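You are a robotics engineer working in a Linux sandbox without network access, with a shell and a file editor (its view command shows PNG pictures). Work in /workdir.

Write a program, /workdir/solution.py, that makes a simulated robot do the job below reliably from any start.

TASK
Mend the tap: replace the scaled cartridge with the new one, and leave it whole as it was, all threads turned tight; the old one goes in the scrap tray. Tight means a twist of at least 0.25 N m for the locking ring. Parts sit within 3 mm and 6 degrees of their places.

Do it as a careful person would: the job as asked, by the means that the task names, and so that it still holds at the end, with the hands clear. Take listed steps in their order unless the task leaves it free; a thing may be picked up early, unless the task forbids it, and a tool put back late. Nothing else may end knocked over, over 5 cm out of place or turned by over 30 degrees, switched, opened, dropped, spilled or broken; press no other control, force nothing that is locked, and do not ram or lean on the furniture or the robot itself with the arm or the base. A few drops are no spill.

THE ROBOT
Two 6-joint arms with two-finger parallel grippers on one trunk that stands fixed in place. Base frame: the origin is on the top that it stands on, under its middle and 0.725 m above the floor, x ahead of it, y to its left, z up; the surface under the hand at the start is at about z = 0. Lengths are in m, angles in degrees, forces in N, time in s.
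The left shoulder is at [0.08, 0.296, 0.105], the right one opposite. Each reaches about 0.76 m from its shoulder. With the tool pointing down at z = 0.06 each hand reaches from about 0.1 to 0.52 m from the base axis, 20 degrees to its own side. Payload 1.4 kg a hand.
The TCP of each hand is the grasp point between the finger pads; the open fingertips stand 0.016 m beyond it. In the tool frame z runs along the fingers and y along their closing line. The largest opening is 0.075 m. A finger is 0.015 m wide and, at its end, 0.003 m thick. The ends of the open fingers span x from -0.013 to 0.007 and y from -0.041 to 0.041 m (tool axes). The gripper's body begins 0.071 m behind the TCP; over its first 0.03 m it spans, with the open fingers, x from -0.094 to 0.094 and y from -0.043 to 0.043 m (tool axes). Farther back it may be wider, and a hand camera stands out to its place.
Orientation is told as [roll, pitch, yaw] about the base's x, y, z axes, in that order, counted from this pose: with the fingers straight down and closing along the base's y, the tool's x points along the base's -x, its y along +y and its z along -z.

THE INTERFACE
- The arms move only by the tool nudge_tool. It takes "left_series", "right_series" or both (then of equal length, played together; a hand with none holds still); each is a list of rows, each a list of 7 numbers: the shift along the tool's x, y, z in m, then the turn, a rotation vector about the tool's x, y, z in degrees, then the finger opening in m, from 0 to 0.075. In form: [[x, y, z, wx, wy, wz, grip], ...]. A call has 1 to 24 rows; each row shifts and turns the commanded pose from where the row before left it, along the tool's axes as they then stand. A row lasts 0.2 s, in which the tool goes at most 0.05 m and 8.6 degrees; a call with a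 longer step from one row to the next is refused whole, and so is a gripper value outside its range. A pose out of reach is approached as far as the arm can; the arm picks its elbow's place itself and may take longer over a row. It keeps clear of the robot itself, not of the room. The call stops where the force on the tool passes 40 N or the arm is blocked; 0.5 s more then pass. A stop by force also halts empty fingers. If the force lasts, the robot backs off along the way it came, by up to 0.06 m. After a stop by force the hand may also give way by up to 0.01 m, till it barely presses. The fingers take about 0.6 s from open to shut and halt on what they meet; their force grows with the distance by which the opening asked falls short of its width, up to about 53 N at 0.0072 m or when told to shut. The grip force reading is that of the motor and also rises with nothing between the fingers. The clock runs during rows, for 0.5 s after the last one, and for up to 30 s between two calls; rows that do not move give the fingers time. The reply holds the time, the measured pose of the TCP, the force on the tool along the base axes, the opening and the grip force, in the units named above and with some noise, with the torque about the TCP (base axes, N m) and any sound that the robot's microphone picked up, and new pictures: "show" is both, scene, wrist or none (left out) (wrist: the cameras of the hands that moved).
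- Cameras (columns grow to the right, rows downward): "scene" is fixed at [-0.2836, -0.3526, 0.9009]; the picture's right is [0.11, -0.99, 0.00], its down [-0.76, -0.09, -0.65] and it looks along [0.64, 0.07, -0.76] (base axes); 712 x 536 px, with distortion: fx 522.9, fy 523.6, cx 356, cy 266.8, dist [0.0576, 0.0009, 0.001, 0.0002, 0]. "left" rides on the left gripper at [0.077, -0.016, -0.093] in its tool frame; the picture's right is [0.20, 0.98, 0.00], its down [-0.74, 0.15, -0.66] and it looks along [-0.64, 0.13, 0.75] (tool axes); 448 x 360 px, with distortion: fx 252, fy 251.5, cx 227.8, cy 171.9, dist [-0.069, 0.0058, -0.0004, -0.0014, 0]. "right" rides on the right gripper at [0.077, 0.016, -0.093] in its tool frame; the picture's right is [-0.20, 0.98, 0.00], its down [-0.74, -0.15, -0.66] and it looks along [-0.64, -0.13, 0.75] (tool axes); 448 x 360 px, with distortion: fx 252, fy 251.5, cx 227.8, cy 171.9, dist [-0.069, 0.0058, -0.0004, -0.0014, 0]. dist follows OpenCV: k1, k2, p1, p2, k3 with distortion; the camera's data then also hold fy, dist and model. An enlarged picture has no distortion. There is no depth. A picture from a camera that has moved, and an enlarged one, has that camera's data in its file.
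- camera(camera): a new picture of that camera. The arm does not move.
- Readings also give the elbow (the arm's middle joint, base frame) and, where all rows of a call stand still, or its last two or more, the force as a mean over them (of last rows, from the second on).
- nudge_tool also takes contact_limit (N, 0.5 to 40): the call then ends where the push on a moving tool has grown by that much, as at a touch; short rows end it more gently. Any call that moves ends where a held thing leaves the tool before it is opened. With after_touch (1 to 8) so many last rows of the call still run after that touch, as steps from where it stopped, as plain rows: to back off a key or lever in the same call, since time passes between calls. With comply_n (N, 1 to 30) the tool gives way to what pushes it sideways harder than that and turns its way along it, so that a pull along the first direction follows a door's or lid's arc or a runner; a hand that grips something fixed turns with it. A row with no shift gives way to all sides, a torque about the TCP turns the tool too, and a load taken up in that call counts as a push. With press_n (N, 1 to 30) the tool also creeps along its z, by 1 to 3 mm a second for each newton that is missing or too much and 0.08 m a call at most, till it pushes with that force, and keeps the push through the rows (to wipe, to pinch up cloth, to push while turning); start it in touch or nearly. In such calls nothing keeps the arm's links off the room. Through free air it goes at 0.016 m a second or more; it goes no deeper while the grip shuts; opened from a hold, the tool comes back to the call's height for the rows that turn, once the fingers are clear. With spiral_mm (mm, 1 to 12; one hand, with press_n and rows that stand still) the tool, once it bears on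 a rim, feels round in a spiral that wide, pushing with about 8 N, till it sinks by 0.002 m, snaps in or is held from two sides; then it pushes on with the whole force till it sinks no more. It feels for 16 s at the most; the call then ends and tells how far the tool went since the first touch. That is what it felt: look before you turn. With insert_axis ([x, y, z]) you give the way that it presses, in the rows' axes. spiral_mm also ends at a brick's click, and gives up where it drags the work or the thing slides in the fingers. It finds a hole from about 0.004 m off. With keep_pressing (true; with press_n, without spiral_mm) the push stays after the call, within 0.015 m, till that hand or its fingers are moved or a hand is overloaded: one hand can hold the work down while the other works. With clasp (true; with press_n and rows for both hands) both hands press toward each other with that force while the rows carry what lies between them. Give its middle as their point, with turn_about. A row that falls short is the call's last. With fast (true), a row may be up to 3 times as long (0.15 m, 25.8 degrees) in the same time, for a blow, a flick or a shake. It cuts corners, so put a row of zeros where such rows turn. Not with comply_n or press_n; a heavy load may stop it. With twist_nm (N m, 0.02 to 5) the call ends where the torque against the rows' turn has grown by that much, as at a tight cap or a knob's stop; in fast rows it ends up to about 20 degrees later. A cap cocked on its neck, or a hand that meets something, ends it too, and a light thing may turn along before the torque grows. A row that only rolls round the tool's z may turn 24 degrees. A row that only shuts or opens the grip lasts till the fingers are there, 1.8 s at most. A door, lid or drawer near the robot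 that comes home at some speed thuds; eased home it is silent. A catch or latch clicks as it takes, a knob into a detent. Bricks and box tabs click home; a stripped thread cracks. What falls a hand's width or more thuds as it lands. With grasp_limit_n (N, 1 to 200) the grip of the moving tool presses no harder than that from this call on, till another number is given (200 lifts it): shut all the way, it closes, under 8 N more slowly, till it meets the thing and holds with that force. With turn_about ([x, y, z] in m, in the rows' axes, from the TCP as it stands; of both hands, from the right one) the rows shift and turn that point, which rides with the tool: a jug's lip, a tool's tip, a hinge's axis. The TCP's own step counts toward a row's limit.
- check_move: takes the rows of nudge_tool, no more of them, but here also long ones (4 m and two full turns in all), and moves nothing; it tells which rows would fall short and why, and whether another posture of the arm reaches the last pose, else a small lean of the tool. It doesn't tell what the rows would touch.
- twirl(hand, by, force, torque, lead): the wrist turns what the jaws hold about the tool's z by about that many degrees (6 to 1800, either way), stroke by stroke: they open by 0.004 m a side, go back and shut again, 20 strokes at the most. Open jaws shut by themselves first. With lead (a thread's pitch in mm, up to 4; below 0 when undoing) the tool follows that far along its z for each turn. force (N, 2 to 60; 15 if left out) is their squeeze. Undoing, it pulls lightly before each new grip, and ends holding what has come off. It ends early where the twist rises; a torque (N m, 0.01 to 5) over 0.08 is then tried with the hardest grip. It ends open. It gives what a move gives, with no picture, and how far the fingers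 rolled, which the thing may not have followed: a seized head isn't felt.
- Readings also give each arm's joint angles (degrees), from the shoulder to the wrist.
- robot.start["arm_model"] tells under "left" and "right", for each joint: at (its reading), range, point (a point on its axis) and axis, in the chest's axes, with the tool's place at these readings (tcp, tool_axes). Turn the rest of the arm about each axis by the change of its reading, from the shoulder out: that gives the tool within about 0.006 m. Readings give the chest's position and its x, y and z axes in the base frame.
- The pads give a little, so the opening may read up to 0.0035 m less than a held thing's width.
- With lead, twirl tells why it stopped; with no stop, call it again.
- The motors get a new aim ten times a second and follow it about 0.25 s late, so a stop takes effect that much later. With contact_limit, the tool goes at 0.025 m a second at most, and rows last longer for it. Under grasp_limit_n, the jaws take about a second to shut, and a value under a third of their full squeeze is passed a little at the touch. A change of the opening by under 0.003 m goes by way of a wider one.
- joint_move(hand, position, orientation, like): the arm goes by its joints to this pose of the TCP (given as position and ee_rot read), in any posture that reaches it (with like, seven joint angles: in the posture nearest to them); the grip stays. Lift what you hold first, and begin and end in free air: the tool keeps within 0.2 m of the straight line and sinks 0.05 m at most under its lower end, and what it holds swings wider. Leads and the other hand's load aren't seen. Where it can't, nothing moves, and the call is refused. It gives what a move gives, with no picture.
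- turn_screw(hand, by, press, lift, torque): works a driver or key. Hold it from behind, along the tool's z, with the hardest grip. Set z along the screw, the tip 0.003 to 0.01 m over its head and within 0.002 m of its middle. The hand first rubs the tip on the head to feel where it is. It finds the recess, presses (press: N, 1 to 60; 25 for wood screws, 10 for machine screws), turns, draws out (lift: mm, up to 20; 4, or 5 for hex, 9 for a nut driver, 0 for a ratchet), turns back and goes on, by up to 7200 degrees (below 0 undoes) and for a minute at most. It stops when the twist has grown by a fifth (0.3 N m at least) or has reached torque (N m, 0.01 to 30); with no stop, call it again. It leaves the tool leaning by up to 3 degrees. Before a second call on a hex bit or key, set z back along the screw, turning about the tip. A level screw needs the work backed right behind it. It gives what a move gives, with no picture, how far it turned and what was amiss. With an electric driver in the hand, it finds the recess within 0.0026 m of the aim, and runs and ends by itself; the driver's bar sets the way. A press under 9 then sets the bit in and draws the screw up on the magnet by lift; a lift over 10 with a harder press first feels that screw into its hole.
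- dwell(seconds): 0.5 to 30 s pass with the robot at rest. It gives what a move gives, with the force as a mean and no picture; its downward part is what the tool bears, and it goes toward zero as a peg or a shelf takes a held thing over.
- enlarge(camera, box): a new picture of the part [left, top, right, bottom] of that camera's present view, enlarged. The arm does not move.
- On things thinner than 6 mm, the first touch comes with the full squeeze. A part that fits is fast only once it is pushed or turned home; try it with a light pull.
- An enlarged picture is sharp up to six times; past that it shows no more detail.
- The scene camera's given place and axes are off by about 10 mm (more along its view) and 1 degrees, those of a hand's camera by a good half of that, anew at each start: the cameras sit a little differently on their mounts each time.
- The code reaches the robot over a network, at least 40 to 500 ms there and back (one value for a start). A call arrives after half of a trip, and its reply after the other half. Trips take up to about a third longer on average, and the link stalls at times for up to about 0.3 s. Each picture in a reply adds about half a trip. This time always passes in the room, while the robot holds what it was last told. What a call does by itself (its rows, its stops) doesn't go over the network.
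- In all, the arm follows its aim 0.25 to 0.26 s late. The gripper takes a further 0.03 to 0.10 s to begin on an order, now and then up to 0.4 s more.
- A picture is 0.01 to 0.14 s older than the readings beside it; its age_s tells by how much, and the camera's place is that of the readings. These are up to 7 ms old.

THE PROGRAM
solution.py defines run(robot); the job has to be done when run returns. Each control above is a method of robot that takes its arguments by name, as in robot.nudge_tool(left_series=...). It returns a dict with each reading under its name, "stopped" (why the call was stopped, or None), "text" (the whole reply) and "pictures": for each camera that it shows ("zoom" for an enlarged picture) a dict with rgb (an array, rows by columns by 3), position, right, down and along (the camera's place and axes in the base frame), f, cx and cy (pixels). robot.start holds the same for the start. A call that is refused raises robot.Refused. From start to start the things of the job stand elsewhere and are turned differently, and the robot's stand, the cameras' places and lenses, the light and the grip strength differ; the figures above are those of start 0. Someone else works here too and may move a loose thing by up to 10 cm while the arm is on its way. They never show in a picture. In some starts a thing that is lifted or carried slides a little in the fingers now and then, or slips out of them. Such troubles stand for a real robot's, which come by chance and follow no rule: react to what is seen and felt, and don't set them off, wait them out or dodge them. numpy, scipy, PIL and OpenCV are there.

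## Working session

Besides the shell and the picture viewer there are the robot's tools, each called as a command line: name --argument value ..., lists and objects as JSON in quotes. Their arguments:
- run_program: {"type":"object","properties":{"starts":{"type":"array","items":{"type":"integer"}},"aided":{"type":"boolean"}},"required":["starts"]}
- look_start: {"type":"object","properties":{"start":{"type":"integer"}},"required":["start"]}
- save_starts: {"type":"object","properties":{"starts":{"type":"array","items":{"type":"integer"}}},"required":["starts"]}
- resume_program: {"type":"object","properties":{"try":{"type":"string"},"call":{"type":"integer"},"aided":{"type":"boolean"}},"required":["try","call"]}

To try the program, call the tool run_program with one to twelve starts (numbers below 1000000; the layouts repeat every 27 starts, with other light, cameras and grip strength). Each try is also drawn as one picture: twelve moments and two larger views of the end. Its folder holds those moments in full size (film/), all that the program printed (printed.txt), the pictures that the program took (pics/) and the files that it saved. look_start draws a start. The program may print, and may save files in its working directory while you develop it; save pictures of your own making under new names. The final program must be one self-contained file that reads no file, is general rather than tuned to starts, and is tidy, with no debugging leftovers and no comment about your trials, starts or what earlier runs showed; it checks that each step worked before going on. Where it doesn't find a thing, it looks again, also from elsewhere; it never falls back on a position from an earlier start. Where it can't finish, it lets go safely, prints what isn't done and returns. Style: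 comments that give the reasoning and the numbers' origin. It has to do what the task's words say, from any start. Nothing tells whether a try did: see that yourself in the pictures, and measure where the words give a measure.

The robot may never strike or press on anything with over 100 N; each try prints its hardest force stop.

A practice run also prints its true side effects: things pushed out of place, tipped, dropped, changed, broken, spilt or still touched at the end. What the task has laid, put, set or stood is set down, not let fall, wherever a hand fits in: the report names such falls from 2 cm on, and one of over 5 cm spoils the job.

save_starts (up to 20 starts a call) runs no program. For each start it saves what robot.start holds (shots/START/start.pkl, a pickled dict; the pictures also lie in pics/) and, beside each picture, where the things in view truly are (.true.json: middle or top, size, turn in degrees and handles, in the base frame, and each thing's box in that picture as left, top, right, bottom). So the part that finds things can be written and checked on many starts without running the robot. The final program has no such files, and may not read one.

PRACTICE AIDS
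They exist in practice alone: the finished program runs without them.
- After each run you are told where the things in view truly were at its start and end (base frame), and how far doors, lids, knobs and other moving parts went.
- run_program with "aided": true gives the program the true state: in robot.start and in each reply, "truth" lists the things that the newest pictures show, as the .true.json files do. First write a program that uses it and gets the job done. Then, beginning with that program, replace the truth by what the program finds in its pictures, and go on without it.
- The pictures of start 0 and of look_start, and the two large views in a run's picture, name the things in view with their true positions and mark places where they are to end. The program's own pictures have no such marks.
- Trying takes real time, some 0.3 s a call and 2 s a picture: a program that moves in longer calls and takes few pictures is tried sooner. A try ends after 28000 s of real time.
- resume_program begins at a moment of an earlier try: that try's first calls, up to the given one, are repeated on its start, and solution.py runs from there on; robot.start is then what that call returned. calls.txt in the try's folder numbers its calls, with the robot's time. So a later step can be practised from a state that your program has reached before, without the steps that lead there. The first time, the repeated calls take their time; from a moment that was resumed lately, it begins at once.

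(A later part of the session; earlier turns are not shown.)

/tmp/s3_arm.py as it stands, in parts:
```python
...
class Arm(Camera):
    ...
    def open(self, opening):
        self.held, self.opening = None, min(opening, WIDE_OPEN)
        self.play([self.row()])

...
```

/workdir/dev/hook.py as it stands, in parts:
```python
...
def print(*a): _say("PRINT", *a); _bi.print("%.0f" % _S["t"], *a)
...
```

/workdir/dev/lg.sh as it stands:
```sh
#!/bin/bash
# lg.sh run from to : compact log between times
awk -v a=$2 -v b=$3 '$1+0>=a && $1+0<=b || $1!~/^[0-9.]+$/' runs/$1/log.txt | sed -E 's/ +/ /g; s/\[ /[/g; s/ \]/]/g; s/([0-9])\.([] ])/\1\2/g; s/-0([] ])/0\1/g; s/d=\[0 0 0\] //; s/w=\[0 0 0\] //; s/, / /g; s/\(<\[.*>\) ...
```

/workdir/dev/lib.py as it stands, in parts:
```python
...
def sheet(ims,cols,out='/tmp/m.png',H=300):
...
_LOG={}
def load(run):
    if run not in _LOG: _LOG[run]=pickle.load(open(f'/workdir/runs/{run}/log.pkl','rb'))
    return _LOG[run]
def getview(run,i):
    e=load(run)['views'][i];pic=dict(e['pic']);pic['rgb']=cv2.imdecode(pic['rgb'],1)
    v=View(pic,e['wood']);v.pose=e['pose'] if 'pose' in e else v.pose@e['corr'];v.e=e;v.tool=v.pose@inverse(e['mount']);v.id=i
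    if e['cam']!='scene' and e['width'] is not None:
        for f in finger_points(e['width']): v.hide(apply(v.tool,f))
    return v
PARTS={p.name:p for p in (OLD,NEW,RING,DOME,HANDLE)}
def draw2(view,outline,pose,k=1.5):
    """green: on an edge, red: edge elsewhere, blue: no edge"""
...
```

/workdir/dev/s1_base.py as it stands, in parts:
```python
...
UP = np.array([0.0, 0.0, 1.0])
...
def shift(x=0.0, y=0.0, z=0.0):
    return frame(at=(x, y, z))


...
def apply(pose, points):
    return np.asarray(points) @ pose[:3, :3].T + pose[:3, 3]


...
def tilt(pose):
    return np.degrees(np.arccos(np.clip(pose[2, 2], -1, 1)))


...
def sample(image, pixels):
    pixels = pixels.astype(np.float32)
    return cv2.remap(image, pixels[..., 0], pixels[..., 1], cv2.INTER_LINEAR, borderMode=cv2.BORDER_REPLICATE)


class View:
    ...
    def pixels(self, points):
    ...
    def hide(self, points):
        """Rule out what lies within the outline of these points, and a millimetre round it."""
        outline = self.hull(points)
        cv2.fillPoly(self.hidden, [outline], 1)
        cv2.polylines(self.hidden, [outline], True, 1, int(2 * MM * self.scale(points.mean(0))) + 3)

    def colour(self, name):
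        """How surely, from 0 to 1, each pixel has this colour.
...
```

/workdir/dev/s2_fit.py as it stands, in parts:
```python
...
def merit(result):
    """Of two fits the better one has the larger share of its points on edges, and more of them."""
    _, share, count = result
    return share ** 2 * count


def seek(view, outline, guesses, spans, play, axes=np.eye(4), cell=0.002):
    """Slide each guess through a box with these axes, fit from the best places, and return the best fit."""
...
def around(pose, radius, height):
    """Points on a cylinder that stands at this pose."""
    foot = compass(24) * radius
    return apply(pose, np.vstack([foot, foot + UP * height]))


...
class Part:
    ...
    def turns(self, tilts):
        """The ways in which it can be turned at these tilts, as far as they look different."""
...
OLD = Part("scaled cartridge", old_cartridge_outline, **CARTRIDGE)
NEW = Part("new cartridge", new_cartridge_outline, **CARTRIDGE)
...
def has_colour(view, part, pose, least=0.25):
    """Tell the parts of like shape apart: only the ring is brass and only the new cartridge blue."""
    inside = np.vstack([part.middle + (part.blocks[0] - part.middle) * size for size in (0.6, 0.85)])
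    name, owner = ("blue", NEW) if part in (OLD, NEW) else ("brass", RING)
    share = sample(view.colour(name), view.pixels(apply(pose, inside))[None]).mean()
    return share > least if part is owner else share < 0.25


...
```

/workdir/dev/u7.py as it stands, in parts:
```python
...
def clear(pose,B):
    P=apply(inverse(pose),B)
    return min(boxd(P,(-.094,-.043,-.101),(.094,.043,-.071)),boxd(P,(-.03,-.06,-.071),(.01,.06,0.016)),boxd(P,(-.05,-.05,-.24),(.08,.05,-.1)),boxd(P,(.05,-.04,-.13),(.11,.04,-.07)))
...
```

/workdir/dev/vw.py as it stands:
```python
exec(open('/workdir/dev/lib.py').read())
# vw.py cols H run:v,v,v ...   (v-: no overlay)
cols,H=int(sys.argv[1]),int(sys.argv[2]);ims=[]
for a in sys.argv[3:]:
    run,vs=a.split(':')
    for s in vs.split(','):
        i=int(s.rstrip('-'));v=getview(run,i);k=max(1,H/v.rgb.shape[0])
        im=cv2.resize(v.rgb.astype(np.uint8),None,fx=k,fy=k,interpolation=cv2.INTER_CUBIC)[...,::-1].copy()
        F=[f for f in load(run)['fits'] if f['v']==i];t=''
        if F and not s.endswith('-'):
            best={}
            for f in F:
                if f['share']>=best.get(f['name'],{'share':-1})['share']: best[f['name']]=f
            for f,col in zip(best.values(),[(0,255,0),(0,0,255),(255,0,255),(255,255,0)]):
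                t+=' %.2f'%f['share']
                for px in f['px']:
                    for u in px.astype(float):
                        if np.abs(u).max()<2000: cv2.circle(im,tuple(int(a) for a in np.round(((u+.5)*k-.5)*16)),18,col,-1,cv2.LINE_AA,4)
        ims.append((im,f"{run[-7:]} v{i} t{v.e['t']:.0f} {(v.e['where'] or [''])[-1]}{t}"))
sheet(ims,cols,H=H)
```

View /tmp/m.png

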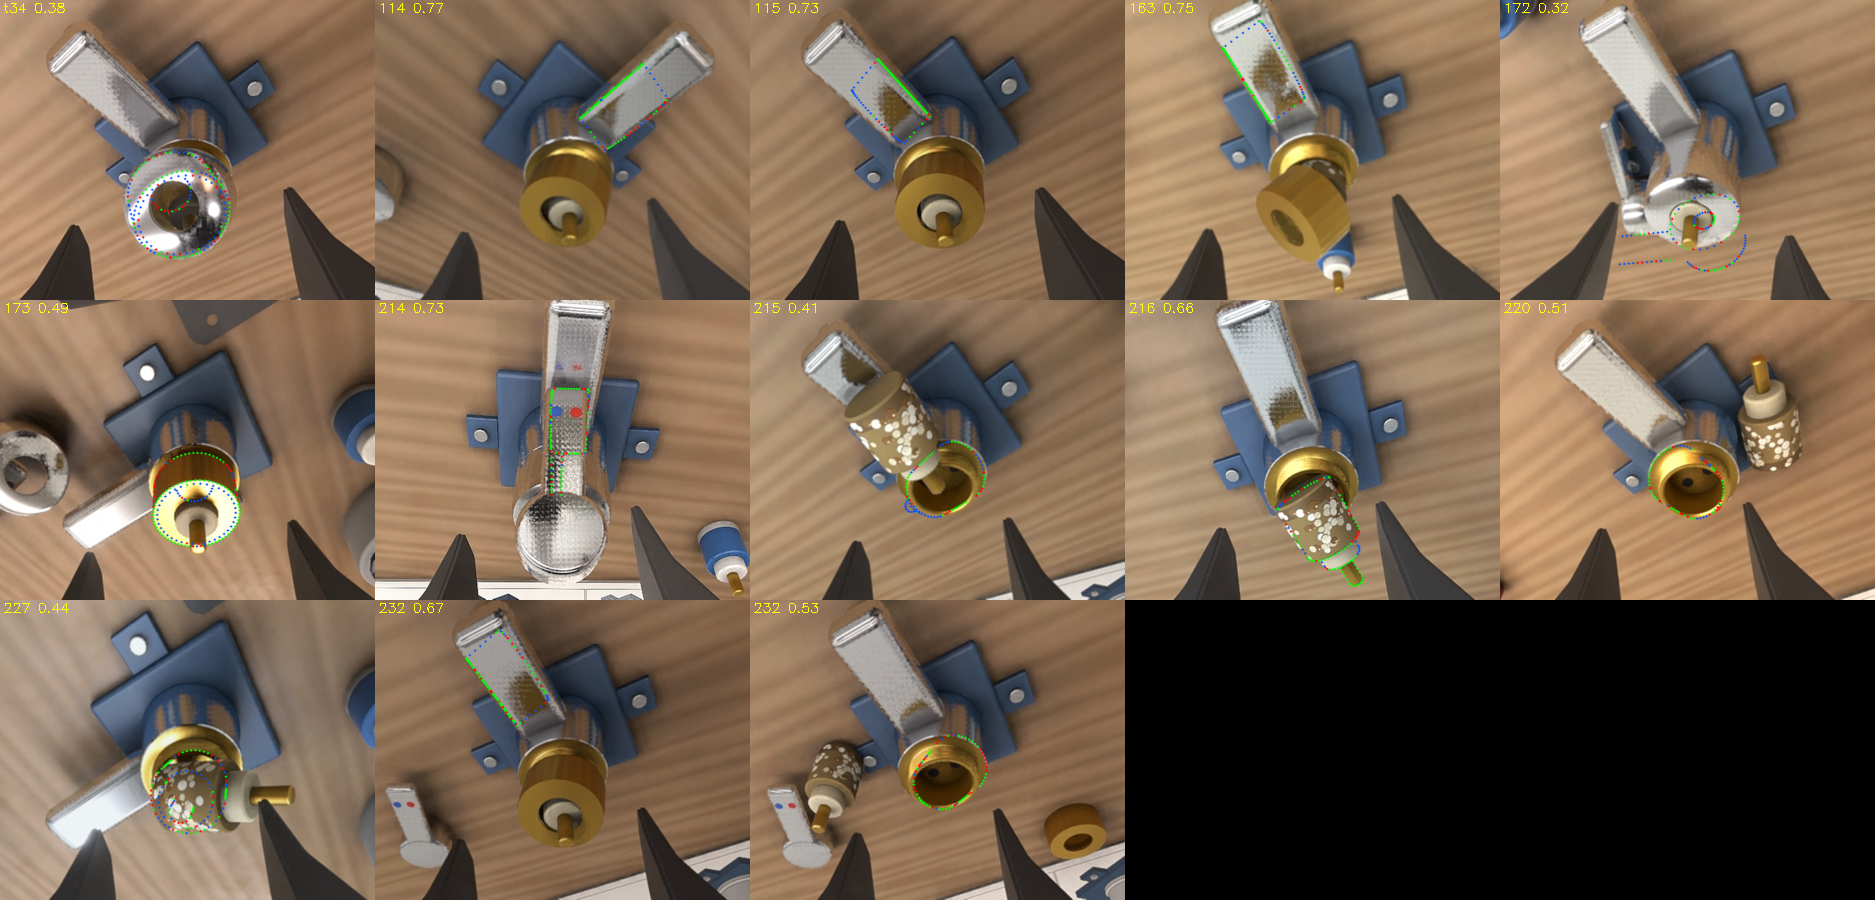

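```bash
cd /workdir; cat > dev/u52.py <<'E'
import sys; sys.path.insert(0,'/workdir/dev')
from lib import *
L=[l for l in pickle.load(open('/workdir/dev/ontap.pkl','rb')) if 'cartridge' in l[2]]
def cands(view,part,tap):
    out=[]
    for z,tilts in ((.024,(90,)),(.039,(0,20)),(.07,(68,90,112)),(.083,(0,22,45,68))):
        for tl in tilts:
            guesses=[tap@shift(z=z)@t@shift(z=-.033) for t in part.turns([tl])]
            sp=.072 if z<.08 else .04
            out.append((z,tl,seek(view,part.outline,guesses,(sp,sp,0),[.004,.004,.008,7,7,7],tap,.004)))
    return out
def colours(view,pose):
    st=apply(pose,np.outer(np.linspace(.054,.063,5),UP));return sample(view.colour('brass'),view.pixels(st)[None]).mean()
if __name__=='__main__':
  ims=[]
  for run,i,name in L:
    v=getview(run,i);t=v.e['truth'][name];c=np.array(t['centre'])*1000;part=PARTS[name]
    f=[f for f in load(run)['fits'] if f['v']==i and f['name']=='outline'];tap=f[0]['pose']
    t0=time.time();C=cands(v,part,tap);C.sort(key=lambda c:-merit(c[2]))
    print(run,i,name,'true z%.0f'%c[2],t.get('tilt'),'%.0fs'%(time.time()-t0))
    for z,tl,(pose,share,count) in C[:5]:
        rel=inverse(tap)@pose;m=apply(rel,UP*.033)*1000
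        print('   ',z,tl,'%.2f/%d'%(share,count),'d%.0f z%.0f tilt %.0f'%(np.hypot(*m[:2]),m[2],tilt(rel)),'brass %.2f'%colours(v,pose),flush=True)
    for z,tl,(pose,share,count) in C[:2]: ims.append((draw2(v,part.outline,pose),run[-3:]+' %.2f'%share))
  sheet(ims,5,H=300)
E
python3 dev/u52.py
```

```text
024_start215 112 scaled cartridge true z67 87 7s
    0.07 90 0.77/78 d40 z69 tilt 86 brass 1.00
    0.07 112 0.44/39 d17 z66 tilt 118 brass 0.46
    0.083 68 0.32/35 d41 z84 tilt 66 brass 0.00
    0.083 45 0.32/35 d18 z81 tilt 41 brass 0.00
    0.083 22 0.29/32 d41 z83 tilt 24 brass 1.00
024_start216 171 scaled cartridge true z82 70 8s
    0.083 68 0.71/75 d17 z82 tilt 71 brass 1.00
    0.07 68 0.61/65 d30 z69 tilt 67 brass 1.00
    0.07 112 0.54/39 d16 z68 tilt 110 brass 0.00
    0.083 22 0.43/46 d14 z87 tilt 23 brass 0.00
    0.07 90 0.43/42 d7 z67 tilt 93 brass 0.00
024_start220 116 scaled cartridge true z26 90 7s
    0.039 0 0.43/46 d53 z37 tilt 1 brass 0.00
    0.083 45 0.40/49 d23 z82 tilt 42 brass 1.00
    0.039 20 0.34/40 d49 z37 tilt 16 brass 0.00
    0.07 112 0.41/28 d6 z67 tilt 114 brass 1.00
    0.024 90 0.36/36 d38 z19 tilt 94 brass 0.20
024_start227 93 scaled cartridge true z82 64 9s
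    0.083 68 0.64/64 d18 z82 tilt 64 brass 1.00
    0.024 90 0.43/46 d13 z23 tilt 89 brass 0.00
    0.07 112 0.47/34 d4 z69 tilt 114 brass 0.00
    0.083 22 0.38/44 d13 z86 tilt 21 brass 0.00
    0.07 68 0.39/38 d17 z77 tilt 64 brass 1.00
024_start232 71 scaled cartridge true z35 11 9s
    0.083 45 0.44/56 d30 z85 tilt 46 brass 1.00
    0.07 112 0.45/31 d5 z65 tilt 115 brass 1.00
    0.024 90 0.34/34 d40 z24 tilt 89 brass 0.00
    0.039 20 0.32/35 d70 z40 tilt 21 brass 0.00
    0.083 22 0.31/33 d9 z87 tilt 23 brass 0.00
```

View /tmp/m.png

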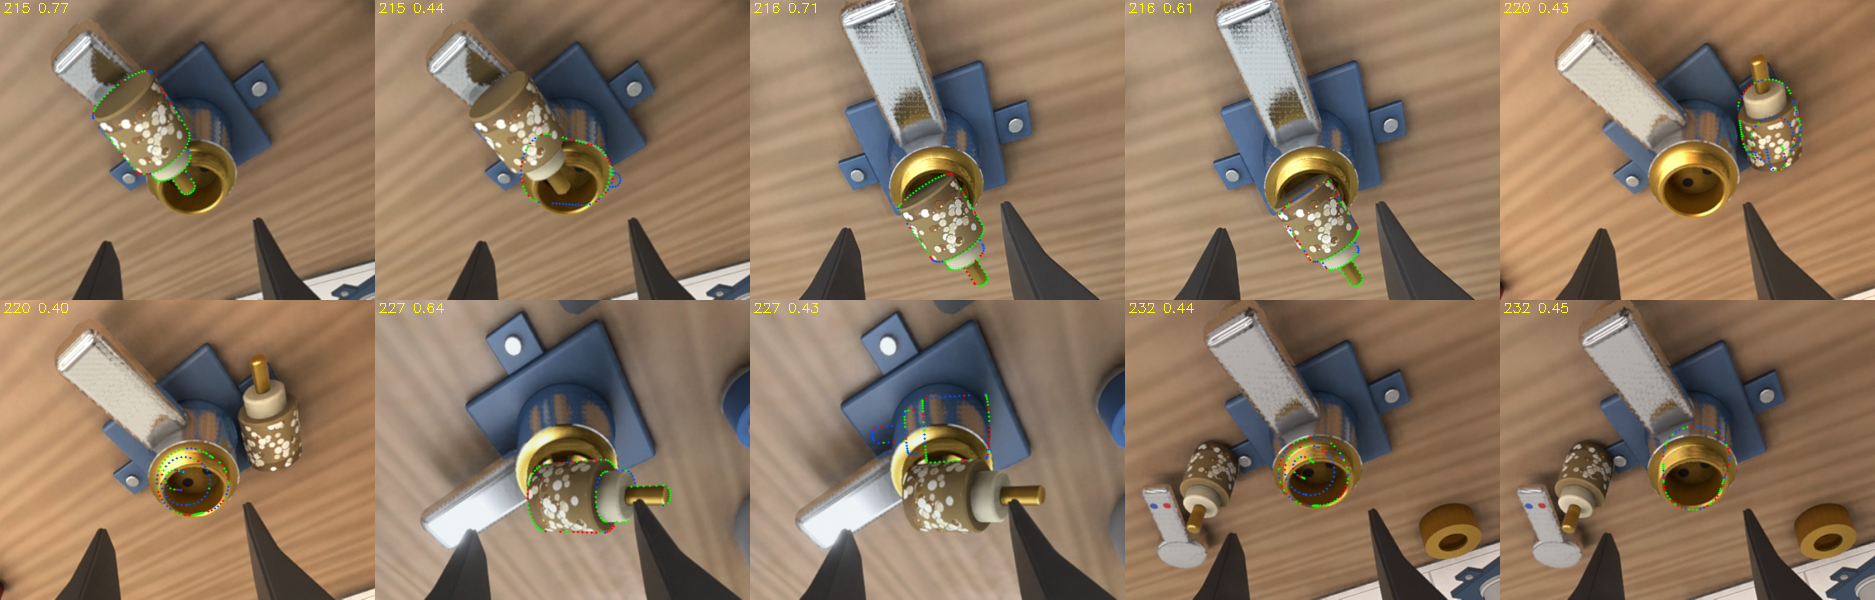

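```bash
cd /workdir; cat > dev/u53.py <<'E'
import sys; sys.path.insert(0,'/workdir/dev')
from lib import *
def cands(view,part,tap):
    out=[]
    for z,tilts in ((.083,(0,22,45,68)),(.07,(68,90,112)),(.039,(0,18)),(.024,(80,100))):
        if z<.05:
            view.fields.clear();view.hide(around(tap@shift(z=.02),.028,.04))
        for tl in tilts:
            guesses=[tap@shift(z=z)@t@shift(z=-.033) for t in part.turns([tl])]
            sp=.072 if z<.08 else .04
            out.append((z,tl,seek(view,part.outline,guesses,(sp,sp,0),[.004,.004,.008,7,7,7],tap,.004)))
    return out
def colours(view,pose):
    st=apply(pose,np.outer(np.linspace(.054,.063,5),UP));return sample(view.colour('brass'),view.pixels(st)[None]).mean()
if __name__=='__main__':
  import os
  ims=[];L=[]
  for d in sorted(glob.glob('/workdir/runs/0[12]*')):
    run=os.path.basename(d)
    if run<'016' or not os.path.exists(d+'/log.pkl'): continue
    k=0
    for i,e in enumerate(load(run)['views']):
        if e['where']==['recover','see_on_tap','track_tap'] and not e['stack'] and e.get('truth'):
            k+=1
            if k<3: L.append((run,i))
    del _LOG[run] if False else sys.modules['lib']._LOG[run]
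E
sed -i 's/    del _LOG.*/    sys.modules["lib"]._LOG.pop(run)/' dev/u53.py
cat >> dev/u53.py <<'E'
  pickle.dump(L,open('/workdir/dev/bare.pkl','wb'));print(len(L))
  for run,i in L[int(sys.argv[1])::2]:
    v=getview(run,i)
    f=[f for f in load(run)['fits'] if f['v']==i and f['name']=='outline'];tap=f[0]['pose']
    part=OLD
    nxt=[f['name'] for f in load(run)['fits'] if f['v']==i and f['name']!='outline']
    best=min(((np.hypot(*(np.array(v.e['truth'][n]['centre'])-tap[:3,3])[:2]),n) for n in ('scaled cartridge','new cartridge') if n in v.e['truth']),default=(9,''))
    for part in (OLD,NEW):
        v=getview(run,i)
        C=cands(v,part,tap);C.sort(key=lambda c:-merit(c[2]));t=v.e['truth'].get(part.name)
        z,tl,(pose,share,count)=C[0];rel=inverse(tap)@pose;m=apply(rel,UP*.033)*1000
        print(run,i,part.name[:3],'true', 'd%.0f z%.0f t%s'%(np.hypot(*(np.array(t['centre'])-tap[:3,3])[:2])*1000,t['centre'][2]*1000,t['tilt']) if t else None,'| %.2f/%d'%(share,count),'d%.0f z%.0f tilt %.0f'%(np.hypot(*m[:2]),m[2],tilt(rel)),'brass %.2f'%colours(v,pose),has_colour(v,part,pose),flush=True)
E
(OMP_NUM_THREADS=1 python3 dev/u53.py 0 > /tmp/a0 2>&1 &  OMP_NUM_THREADS=1 python3 dev/u53.py 1 > /tmp/a1 2>&1; wait); sort /tmp/a0 /tmp/a1
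```

```text
017_start36 77 new true d125 z33 t0 | 0.41/28 d11 z66 tilt 114 brass 1.00 False
017_start36 77 sca true d9 z75 t0 | 0.55/59 d3 z78 tilt 0 brass 1.00 True
018_start126 84 new true d177 z33 t0 | 0.34/36 d42 z65 tilt 91 brass 1.00 False
018_start126 84 sca true d460 z37 t0 | 0.49/34 d3 z63 tilt 115 brass 1.00 True
020_start178 59 new true d271 z33 t0 | 0.25/25 d64 z22 tilt 81 brass 0.00 False
020_start178 59 sca true d202 z33 t0 | 0.51/35 d7 z66 tilt 112 brass 1.00 True
020_start178 85 new true d183 z33 t0 | 0.29/29 d46 z68 tilt 94 brass 0.65 False
020_start178 85 sca true d297 z37 t0 | 0.42/33 d46 z18 tilt 102 brass 0.00 True
020_start182 101 new true d146 z18 t90 | 0.40/36 d57 z28 tilt 98 brass 0.00 True
020_start182 101 sca true None | 0.48/33 d4 z64 tilt 116 brass 1.00 True
020_start186 152 new true d152 z18 t90 | 0.38/29 d39 z25 tilt 80 brass 0.00 True
020_start186 152 sca true None | 0.50/36 d33 z25 tilt 79 brass 0.00 False
022_start193 62 new true d313 z33 t0 | 0.36/26 d44 z29 tilt 100 brass 0.00 True
022_start193 62 sca true d308 z37 t0 | 0.50/37 d33 z20 tilt 80 brass 0.00 False
024_start213 61 new true d273 z33 t0 | 0.40/31 d41 z29 tilt 79 brass 0.00 True
024_start213 61 sca true d139 z18 t90 | 0.54/38 d33 z24 tilt 78 brass 0.00 False
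024_start215 112 new true d247 z33 t0 | 0.33/35 d54 z75 tilt 88 brass 0.65 True
024_start215 112 sca true d41 z67 t87 | 0.77/78 d40 z69 tilt 86 brass 1.00 True
024_start216 171 new true d233 z33 t0 | 0.53/43 d38 z24 tilt 97 brass 0.41 True
024_start216 171 sca true d6 z82 t70 | 0.71/75 d17 z82 tilt 71 brass 1.00 True
024_start220 116 new true d297 z33 t0 | 0.39/30 d41 z29 tilt 75 brass 0.00 True
024_start220 116 sca true d51 z26 t90 | 0.77/84 d56 z25 tilt 90 brass 1.00 True
024_start220 198 new true d297 z33 t0 | 0.32/34 d45 z70 tilt 88 brass 1.00 False
024_start220 198 sca true d51 z26 t90 | 0.78/85 d56 z26 tilt 90 brass 1.00 True
024_start227 93 new true d99 z33 t0 | 0.40/29 d37 z25 tilt 78 brass 0.00 True
024_start227 93 sca true d23 z82 t64 | 0.64/64 d18 z82 tilt 64 brass 1.00 True
024_start232 103 new true d279 z33 t0 | 0.36/35 d46 z68 tilt 94 brass 0.80 False
024_start232 103 sca true d295 z37 t0 | 0.41/51 d31 z86 tilt 46 brass 1.00 True
024_start232 71 new true d272 z33 t0 | 0.36/35 d47 z69 tilt 94 brass 0.80 False
024_start232 71 sca true d84 z35 t11 | 0.44/56 d30 z85 tilt 46 brass 1.00 True
024_start233 68 new true d82 z33 t0 | 0.38/30 d44 z31 tilt 73 brass 0.00 True
024_start233 68 sca true d129 z18 t90 | 0.42/53 d28 z82 tilt 42 brass 1.00 True
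024_start233 97 new true d108 z33 t0 | 0.38/28 d44 z35 tilt 74 brass 0.00 True
024_start233 97 sca true None | 0.37/46 d36 z92 tilt 46 brass 1.00 True
024_start234 129 new true d391 z33 t0 | 0.42/32 d43 z35 tilt 76 brass 0.00 True
024_start234 129 sca true None | 0.51/38 d33 z21 tilt 79 brass 0.00 False
024_start234 95 new true d356 z33 t0 | 0.30/32 d41 z73 tilt 93 brass 1.00 False
024_start234 95 sca true d94 z33 t0 | 0.48/36 d35 z25 tilt 77 brass 0.00 False
19
19
```

```bash
cd /workdir; grep -n "grasp_limit" runs/02*/log.txt | sed -E 's/.*o=([0-9.]+).*/\1/' | python3 -c "
import sys,collections
c=collections.Counter(round(float(l)*2)/2 for l in sys.stdin);print(sorted(c.items()))"; dev/lg.sh 024_start216 640 736 170 | grep -v "seek\|fit v" | head -50; python3 - <<'E'
import sys; sys.path.insert(0,'/workdir/dev')
from lib import *
for i,e in enumerate(load('024_start216')['views']):
    if 640<e['t']<700 and e['cam']!='scene': print(i,round(e['t']),e['where'][-2:],end='; ')
E
```

```text
[(26.0, 3), (26.5, 6), (33.0, 2), (33.5, 41), (34.0, 35), (42.0, 1), (42.5, 2), (43.0, 54), (43.5, 17), (44.0, 2), (48.5, 6), (49.0, 152), (49.5, 301), (50.0, 40), (51.5, 1), (55.5, 7), (56.0, 42), (56.5, 19), (57.0, 1)]
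 640.0 #421 r 7r d=[-27.7 -26.1 -3.1] w=[-36.3 35.9 0] g=75 -> p=[353.2 -354.1 165.7] e=[-8.8 -8.9 35.3] F=[-2.3 0.1 -0.7] Tz=-0.03 o=74.7
 640.0 PRINT Trouble: test drop locking ring.
 640.0 RECOVER locking ring
 641.6 #422 r 3r g=0 -> p=[353.7 -354.4 165.7] e=[-8.6 -8.6 35.1] F=[0.5 0.1 -0.3] Tz=-0.05 o=0.0
 642.9 #423 r 3r g=0 -> p=[353.7 -354.4 165.7] e=[-8.6 -8.6 35.1] F=[1.6 -0.5 0.1] Tz=-0.02 o=0.0
 644.1 #424 r 1r g=64 -> p=[353.7 -354.3 165.7] e=[-8.6 -8.6 35.1] F=[-0.1 -0.1 0.0] Tz=0.01 o=64.6
 645.2 #425 r 2r g=64 -> p=[353.7 -354.3 165.7] e=[-8.6 -8.6 35.1] F=[-0.1 0.5 0.5] Tz=0.02 o=64.6
 645.2 HOVER right [306.2 -112.7 7]
 647.8 #427 r 9r d=[-42.6 221.4 -12.6] w=[-9 -1.6 -1.8] g=64 -> p=[259.7 -153.4 165.9] e=[0.1 -10.2 37.4] F=[-0.7 -1.3 -0.9] Tz=-0.02 o=64.6
 647.8 CALIBRATE
 647.8 SEE_ON_TAP locking ring
 647.8 STRIP locking ring
 647.8 FETCH right locking ring .
 647.8 LOCATE right locking ring
 647.8 HOVER right [353.2 -354.1 0] 0
 652.7 #431 r 8r d=[24.7 -193.3 -3.6] w=[10 0.3 46.8] g=64 -> p=[292.4 -340.3 163.8] e=[-0.3 -10.0 -10.1] F=[-2.1 0.7 -1.9] Tz=0.03 o=64.6
 652.7 CALIBRATE
 652.7 SEE_LOOSE right locking ring 0.33
 652.7 = 0.6267
 652.7 HOVER right [421 -464.4 0] 0
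 672.1 #440 r 5r d=[-95.8 -60.2 15.8] w=[2.2 0 14.2] g=64 -> p=[366.5 -438.1 167.1] e=[-0.2 -10.0 -24.6] F=[-3.2 2.1 -2.7] Tz=-0.02 o=64.6
 672.1 CALIBRATE
 672.1 SEE_LOOSE right locking ring 0.33
 672.1 = 0.8425
 672.1 CHOOSE right locking ring <[423.2 -464.3 28.7][123.9 85.3 -47]> 
 672.1 = <[-16.9 0 14.1][180 -50 0]>
 672.1 PICK_UP right locking ring <[-16.9 0 14.1][180 -50 0]>
 675.9 #444 r 1r g=65 -> p=[366.9 -438.2 167.3] e=[-0.2 -10.0 -24.6] F=[-1.8 1.5 -0.7] Tz=-0.04 o=64.6
 678.8 #445 r 11r d=[18.6 -11 85.1] w=[-3.8 -34.7 -27.9] g=65 -> p=[400.7 -468.2 81.3] e=[-5.2 -42.3 12.2] F=[0.0 1.7 0.1] Tz=-0.04 o=64.6
 678.8 TRACK_LOOSE right locking ring 0.032
 680.3 #447 r 1r d=[2 6.1 -8.2] w=[0.5 -0.8 0.6] g=65 -> p=[392.3 -463.5 79.4] e=[-4.3 -42.8 11.3] F=[2.5 -0.8 0.7] Tz=-0.03 o=64.6
 681.2 #448 r 1r d=[-4.6 0.1 -4.1] w=[0.8 -0.4 -0.1] g=65 -> p=[393 -463.2 85.2] e=[-5.2 -43.2 11.1] F=[1.4 -2.5 0.3] Tz=0.03 o=64.6
 681.2 settled pick_up tol 5.0 over -0.3 miss 0.5
 681.2 TRACK_LOOSE right locking ring 0.016
 682.9 #450 r 2r d=[22.9 4.3 25.7] w=[-0.5 -0.1 -0.6] g=65 -> p=[394.3 -463 54.9] e=[-6.2 -43.9 12.1] F=[0.8 -0.3 1.9] Tz=-0.02 o=64.6
 683.8 #451 r 1r d=[3.2 2.3 2.7] w=[-0.8 0.7 0] g=65 -> p=[394.2 -461.3 50.1] e=[-5.6 -43.4 12.2] F=[-1.3 0.4 0.0] Tz=-0.03 o=64.6
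 683.8 settled pick_up tol 3.0 over -0.5 miss 0.7
 683.8 TRACK_LOOSE right locking ring 0.016
 685.2 #453 r 1r d=[10.9 4.4 8.6] w=[0.1 -0.1 0.4] g=65 -> p=[390.9 -457.4 35.9] e=[-5.0 -43.3 11.8] F=[0.7 -0.9 1.4] Tz=0.02 o=64.6
 686.0 #454 r 1r d=[-0.6 -0.9 0.4] w=[0.4 -0.2 0.1] g=65 -> p=[391.5 -457.7 35.7] e=[-5.1 -43.4 11.9] F=[-0.4 0.5 0.0] Tz=0.0 o=64.6
 686.0 settled pick_up tol 1.0 over -0.4 miss 0.7
 686.0 TRACK_LOOSE right locking ring 0.016
 687.4 #456 r 1r d=[-0.8 0.2 -1.1] w=[0.6 0.5 0.5] g=65 -> p=[391.8 -457.3 35.3] e=[-5.1 -43.1 11.0] F=[0.0 -1.0 -0.5] Tz=0.02 o=64.6
 688.3 #457 r 1r d=[-0.8 -0.2 -1.6] w=[0 0.1 -0.1] g=65 -> p=[390.7 -457.2 34.7] e=[-4.8 -42.9 10.8] F=[0.0 0.1 -0.7] Tz=-0.01 o=64.6
 688.3 settled pick_up tol 1.0 over -2.3 miss 2.4
 688.3 TRACK_LOOSE right locking ring 0.016
 694.4 #459 r 1r g=0 gl50 -> p=[390.9 -459.8 36] e=[-6.4 -42.6 11.7] F=[0.3 -0.1 -0.4] Tz=-0.04 o=51.5
 695.8 #460 r 4r d=[-16.9 -2.1 -18.3] g=0 -> p=[382.8 -453.4 50.4] e=[-3.6 -40.8 9.7] F=[-0.6 0.1 -4.6] Tz=0.03 o=51.6
 696.7 #461 r 1r d=[-12.2 -7.9 -3] w=[1.5 -1.9 -1.3] g=0 -> p=[389.5 -459.3 61.4] e=[-5.5 -42.5 10.9] F=[-1.7 2.0 -2.8] Tz=-0.02 o=51.6
 696.7 settled pick_up tol 5.0 over 0.4 miss 1.5
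144 648 ['recover', 'hover']; 145 648 ['see_on_tap', 'track_tap']; 146 653 ['locate', 'hover']; 147 653 ['locate', 'see_loose']; 148 653 ['locate', 'see_loose']; 149 653 ['locate', 'see_loose']; 150 653 ['locate', 'see_loose']; 151 653 ['locate', 'see_loose']; 152 653 ['locate', 'see_loose']; 153 672 ['locate', 'hover']; 154 672 ['locate', 'see_loose']; 155 679 ['pick_up', 'track_loose']; 156 681 ['pick_up', 'track_loose']; 157 684 ['pick_up', 'track_loose']; 158 686 ['pick_up', 'track_loose']; 159 688 ['pick_up', 'track_loose']; 160 697 ['pick_up', 'track_held']; 
```

```bash
cd /workdir; python3 dev/vw.py 4 300 024_start216:153,154,157,160; grep -h PRINT runs/024_start213/log.txt | head -20
```

```text
  47.8   PRINT TEST tilted drop handle 90 56 0.081
  51.3 PRINT Trouble: test drop handle.
 285.3   PRINT TEST natural drop scaled cartridge 5 8
 288.6 PRINT Trouble: the scaled cartridge slipped.
 497.0 PRINT Trouble: the left hand cannot see the scaled cartridge.
 716.9 PRINT Trouble: the left hand cannot see the scaled cartridge.
 913.6 PRINT Trouble: the left hand cannot see the scaled cartridge.
1122.1 PRINT Trouble: the left hand cannot see the scaled cartridge.
1319.4 PRINT Trouble: the left hand cannot see the scaled cartridge.
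1385.2 PRINT Trouble: the left hand cannot see the new cartridge.
1449.5 PRINT Trouble: the left hand cannot see the new cartridge.
1515.7 PRINT Trouble: the left hand cannot see the new cartridge.
1579.6 PRINT Trouble: the left hand cannot see the new cartridge.
1643.8 PRINT Trouble: the left hand cannot see the new cartridge.
1651.3 PRINT Not done: scrap the scaled cartridge.
1651.3 PRINT Not done: refit the new cartridge.
1651.3 PRINT Not done: refit the locking ring.
1651.3 PRINT Not done: refit the cover dome.
1651.3 PRINT Not done: refit the handle.
```

View /tmp/m.png

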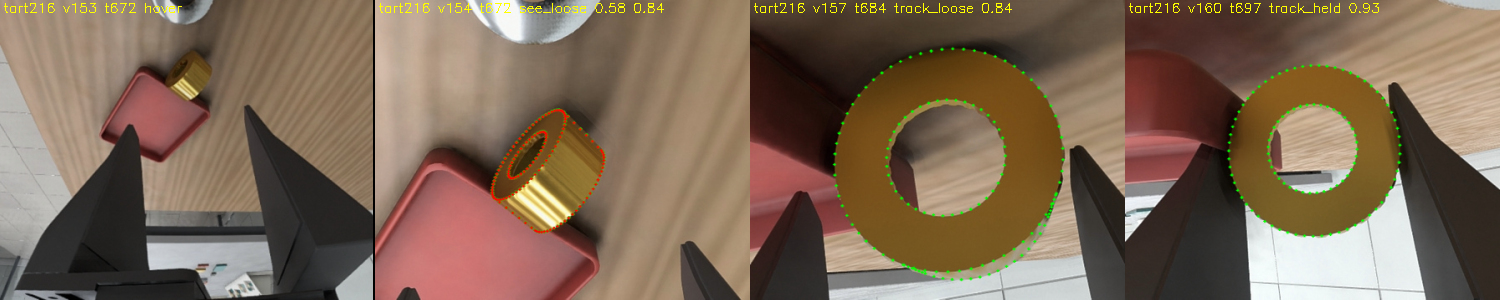

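```bash
cd /workdir; dev/lg.sh 024_start214 50 90 200 | head -60; grep -n "seek v" runs/024_start214/log.txt | sed -n 14,32p | cut -c1-200
```

```text
 50.5 #36 r 2r g=58 -> p=[222.7 -111 170.1] e=[0.1 -12.2 49.5] F=[-0.4 0.2 0.1] Tz=-0.03 o=58.7
 50.5 HOVER right [219.6 -41.4 3.7]
 51.9 #38 r 3r d=[7.8 38.4 3.6] w=[-1.4 2.2 -8.7] g=58 -> p=[189 -92.9 165.1] e=[0.1 -10.4 58.0] F=[0.8 0.7 0.5] Tz=0.04 o=58.7
 51.9 CALIBRATE
 51.9 SEE_ON_TAP handle
 51.9 seek v17 0.87/95 [-1.4 2.2 2.1][0.1 0.5 0.2] -> <[220.3 -39 5.9][1.2 3.5 -47.1]>
 51.9 seek v17 seated 0.31/33 [0.1 0 -11.9][0.1 0.1 11.1] -> <[222.7 -44.3 94.8][1.3 3.6 -48]>
 51.9 seek v17 seated 0.51/57 [1.9 0.3 -11.4][30.1 -2 1.4] -> <[225.7 -44.5 102.4][41.3 1.1 -46.7]>
 51.9 = <[1.9 2.3 96.8][40.1 -2.4 0.4]>
 51.9 STRIP handle
 51.9 FETCH right handle .
 51.9 CHOOSE right handle <[225.7 -44.5 102.4][41.3 1.1 -46.7]> 
 51.9 = <[0 0 22][180 0 -90]>
 51.9 PICK_UP right handle <[0 0 22][180 0 -90]>
 69.2 #42 r 1r g=59 -> p=[188.6 -93 164.8] e=[0.1 -10.3 58.1] F=[0.6 -0.4 0.8] Tz=-0.01 o=58.7
 71.3 #43 r 7r d=[-38 3.5 19.8] w=[2.5 -31.4 12.1] g=59 -> p=[216.4 -57.5 160.6] e=[1.2 -40.9 43.0] F=[1.3 0.9 2.5] Tz=0.07 o=58.7
 71.3 seek v18 0.70/37 [-1.5 -9.6 6.3][0 -0.2 0] -> <[212.4 -44.8 12][1.2 3.3 -47.1]>
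 73.2 #45 r 1r d=[3.3 2.2 -10.7] w=[0.3 -0.4 0.3] g=59 -> p=[208.5 -61.1 165.3] e=[1.1 -41.8 42.6] F=[1.4 1.2 1.8] Tz=0.1 o=58.7
 73.2 settled pick_up tol 5.0 over -1.3 miss 2.0
 73.2 seek v19 0.70/40 [2 5.1 -1.2][-0.2 0 -0.2] -> <[217.4 -42.7 10.8][1.1 3.3 -47.3]>
 75.4 #47 r 2r d=[14.6 -1.5 23.7] w=[0.1 0.6 0.2] g=59 -> p=[211.3 -59.7 140.6] e=[1.4 -41.4 41.9] F=[-1.0 0.8 1.8] Tz=-0.04 o=58.7
 76.2 #48 r 1r d=[0.4 -0.3 3.2] w=[-0.1 0.3 -0.3] g=59 -> p=[212.7 -58.3 137.7] e=[1.1 -41.1 42.4] F=[-1.2 -0.1 1.5] Tz=-0.04 o=58.7
 76.2 settled pick_up tol 3.0 over -0.2 miss 0.4
 76.2 seek v20 0.42/54 [-2.7 3.2 -2.2][0.3 0.4 0.5] -> <[217.9 -38.4 8.8][1.4 3.7 -46.7]>
 76.2 PRINT Trouble: the tap is not to be seen where it was.
 76.2 RECOVER handle
 78.3 #50 r 1r g=59 -> p=[212.7 -58.3 137.6] e=[1.1 -41.1 42.4] F=[-1.4 -0.2 0.2] Tz=0.0 o=58.7
 79.4 #51 r 2r d=[-1.6 0 -1.8] g=59 -> p=[212.6 -58.3 137.7] e=[1.0 -41.1 42.4] F=[-0.7 -0.4 -1.1] Tz=-0.03 o=58.7
 79.4 HOVER right [217.4 -42.7 10.8]
 81.8 #53 r 8r d=[20.2 -3.2 -41.8] w=[-2.9 31.5 -12.4] g=59 -> p=[187.1 -94.2 165.1] e=[0.2 -9.8 58.3] F=[-0.5 -1.6 -0.7] Tz=-0.06 o=58.7
 81.8 CALIBRATE
 81.8 SEE_ON_TAP handle
 81.8 seek v22 0.87/97 [0.1 4.2 -4.9][0.1 0.2 0.3] -> <[220.5 -39.7 6][1.2 3.4 -47]>
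 81.8 seek v22 seated 0.30/32 [0.2 0 -16.7][0 0.1 10.8] -> <[222.7 -44.8 90.1][1.1 3.5 -48.2]>
 81.8 seek v22 seated 0.52/58 [1.9 0.5 -11.2][30.7 -2.4 1.2] -> <[226 -45.1 102.8][41.9 0.8 -47]>
 81.8 = <[1.9 2.4 97][40.7 -2.7 0]>
 81.8 STRIP handle
 81.8 FETCH right handle .
 81.8 CHOOSE right handle <[226 -45.1 102.8][41.9 0.8 -47]> 
 81.8 = <[0 0 22][-180 0 -120]>
 81.8 PICK_UP right handle <[0 0 22][-180 0 -120]>
 File "solution.py" line 1919 in run
 try: _run(_Robot(robot))
 ~~~~^^^^^^^^^^^^^^^
 File "solution.py" line 1793 in run
 job.work()
 ~~~~~~~~^^
 File "solution.py" line 1773 in work
 if self.insist(step part):
 ~~~~~~~~~~~^^^^^^^^^^^^
 File "solution.py" line 1760 in insist
 step(part)
 ~~~~^^^^^^
 File "solution.py" line 1843 in g
 try: out = f(self *a **k)
 ~^^^^^^^^^^^^^^^
 File "solution.py" line 1680 in strip
 self.fetch(self.arm part lambda hold: abs(swing(hold)) < MOST_LEAN + 15)
 ~~~~~~~~~~^^^^^^^^^^^^^^^^^^^^^^^^^^^^^^^^^^^^^^^^^^^^^^^^^^^^^^^^^^^^^^^^
 File "solution.py" line 1843 in g
59:  35.8     seek v14  0.85/165 moved [ 0.3  0.1 -0.5][ 0.1 -0.1  0.1] -> <[219.6 -41.4   3.7][  1.1   3.  -47.2]>
65:  40.0     seek v15 handle 0.68/105 moved [ 3.2 -8.1  0.6][-19.1  -6.    5.7] -> <[222.1 -46.4 113.9][  0.9   3.1 -47.3]>
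82:  51.9    seek v17  0.87/95 moved [-1.4  2.2  2.1][0.1 0.5 0.2] -> <[220.3 -39.    5.9][  1.2   3.5 -47.1]>
83:  51.9   seek v17 seated 0.31/33 moved [  0.1   0.  -11.9][ 0.1  0.1 11.1] -> <[222.7 -44.3  94.8][  1.3   3.6 -48. ]>
84:  51.9   seek v17 seated 0.51/57 moved [  1.9   0.3 -11.4][30.1 -2.   1.4] -> <[225.7 -44.5 102.4][ 41.3   1.1 -46.7]>
94:  71.3     seek v18  0.70/37 moved [-1.5 -9.6  6.3][ 0.  -0.2  0. ] -> <[212.4 -44.8  12. ][  1.2   3.3 -47.1]>
98:  73.2     seek v19  0.70/40 moved [ 2.   5.1 -1.2][-0.2 -0.  -0.2] -> <[217.4 -42.7  10.8][  1.1   3.3 -47.3]>
103:  76.2     seek v20  0.42/54 moved [-2.7  3.2 -2.2][0.3 0.4 0.5] -> <[217.9 -38.4   8.8][  1.4   3.7 -46.7]>
113:  81.8    seek v22  0.87/97 moved [ 0.1  4.2 -4.9][0.1 0.2 0.3] -> <[220.5 -39.7   6. ][  1.2   3.4 -47. ]>
114:  81.8   seek v22 seated 0.30/32 moved [  0.2  -0.  -16.7][-0.   0.1 10.8] -> <[222.7 -44.8  90.1][  1.1   3.5 -48.2]>
115:  81.8   seek v22 seated 0.52/58 moved [  1.9   0.5 -11.2][30.7 -2.4  1.2] -> <[226.  -45.1 102.8][ 41.9   0.8 -47. ]>
125: 102.0     seek v23  0.36/40 moved [10.4  5.6 -0.7][-0.   0.2 -0. ] -> <[231.6 -43.4   4.8][  1.2   3.6 -47. ]>
133: 106.8    seek v25  0.87/97 moved [-0.5 -0.2 -0.1][-0.1  0.1  0. ] -> <[220.  -39.5   5.9][  1.1   3.5 -46.9]>
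134: 106.8   seek v25 seated 0.36/38 moved [ -0.4  -0.1 -16.7][ 0.1 -0.1  8.9] -> <[222.  -44.1  90. ][  1.1   3.5 -50.1]>
135: 106.8   seek v25 seated 0.48/53 moved [ -6.1  -3.4 -19.8][10.7 34.9 -1.8] -> <[218.3 -40.2  94. ][ 25.8  37.2 -37.2]>
143: 123.9     seek v27 o 0.17/36 moved [22.  11.4 -2.8][  0.    0.5 -97.1] -> <[266.7 -67.6  -1.1][ -1.8   3.7 -97.1]>
144: 123.9     seek v27 handle 0.32/35 moved [ 3.1 -2.   5. ][-0.3 -0.3 -0.7] -> <[264.5 -70.8   3.8][ -2.2   3.4 -97.8]>
145: 123.9     seek v27 o 0.41/82 moved [ 11.6  35.5 -33.2][  2.  -66.4 152.1] -> <[198.7 -42.9  24.2][127.3 -82.1   6.3]>
146: 123.9     seek v27 handle 0.57/58 moved [-5.5 -3.8 -0.1][ 0.  -0.3  0.1] -> <[200.6 -40.4  18.4][129.7 -82.    3.9]>
```

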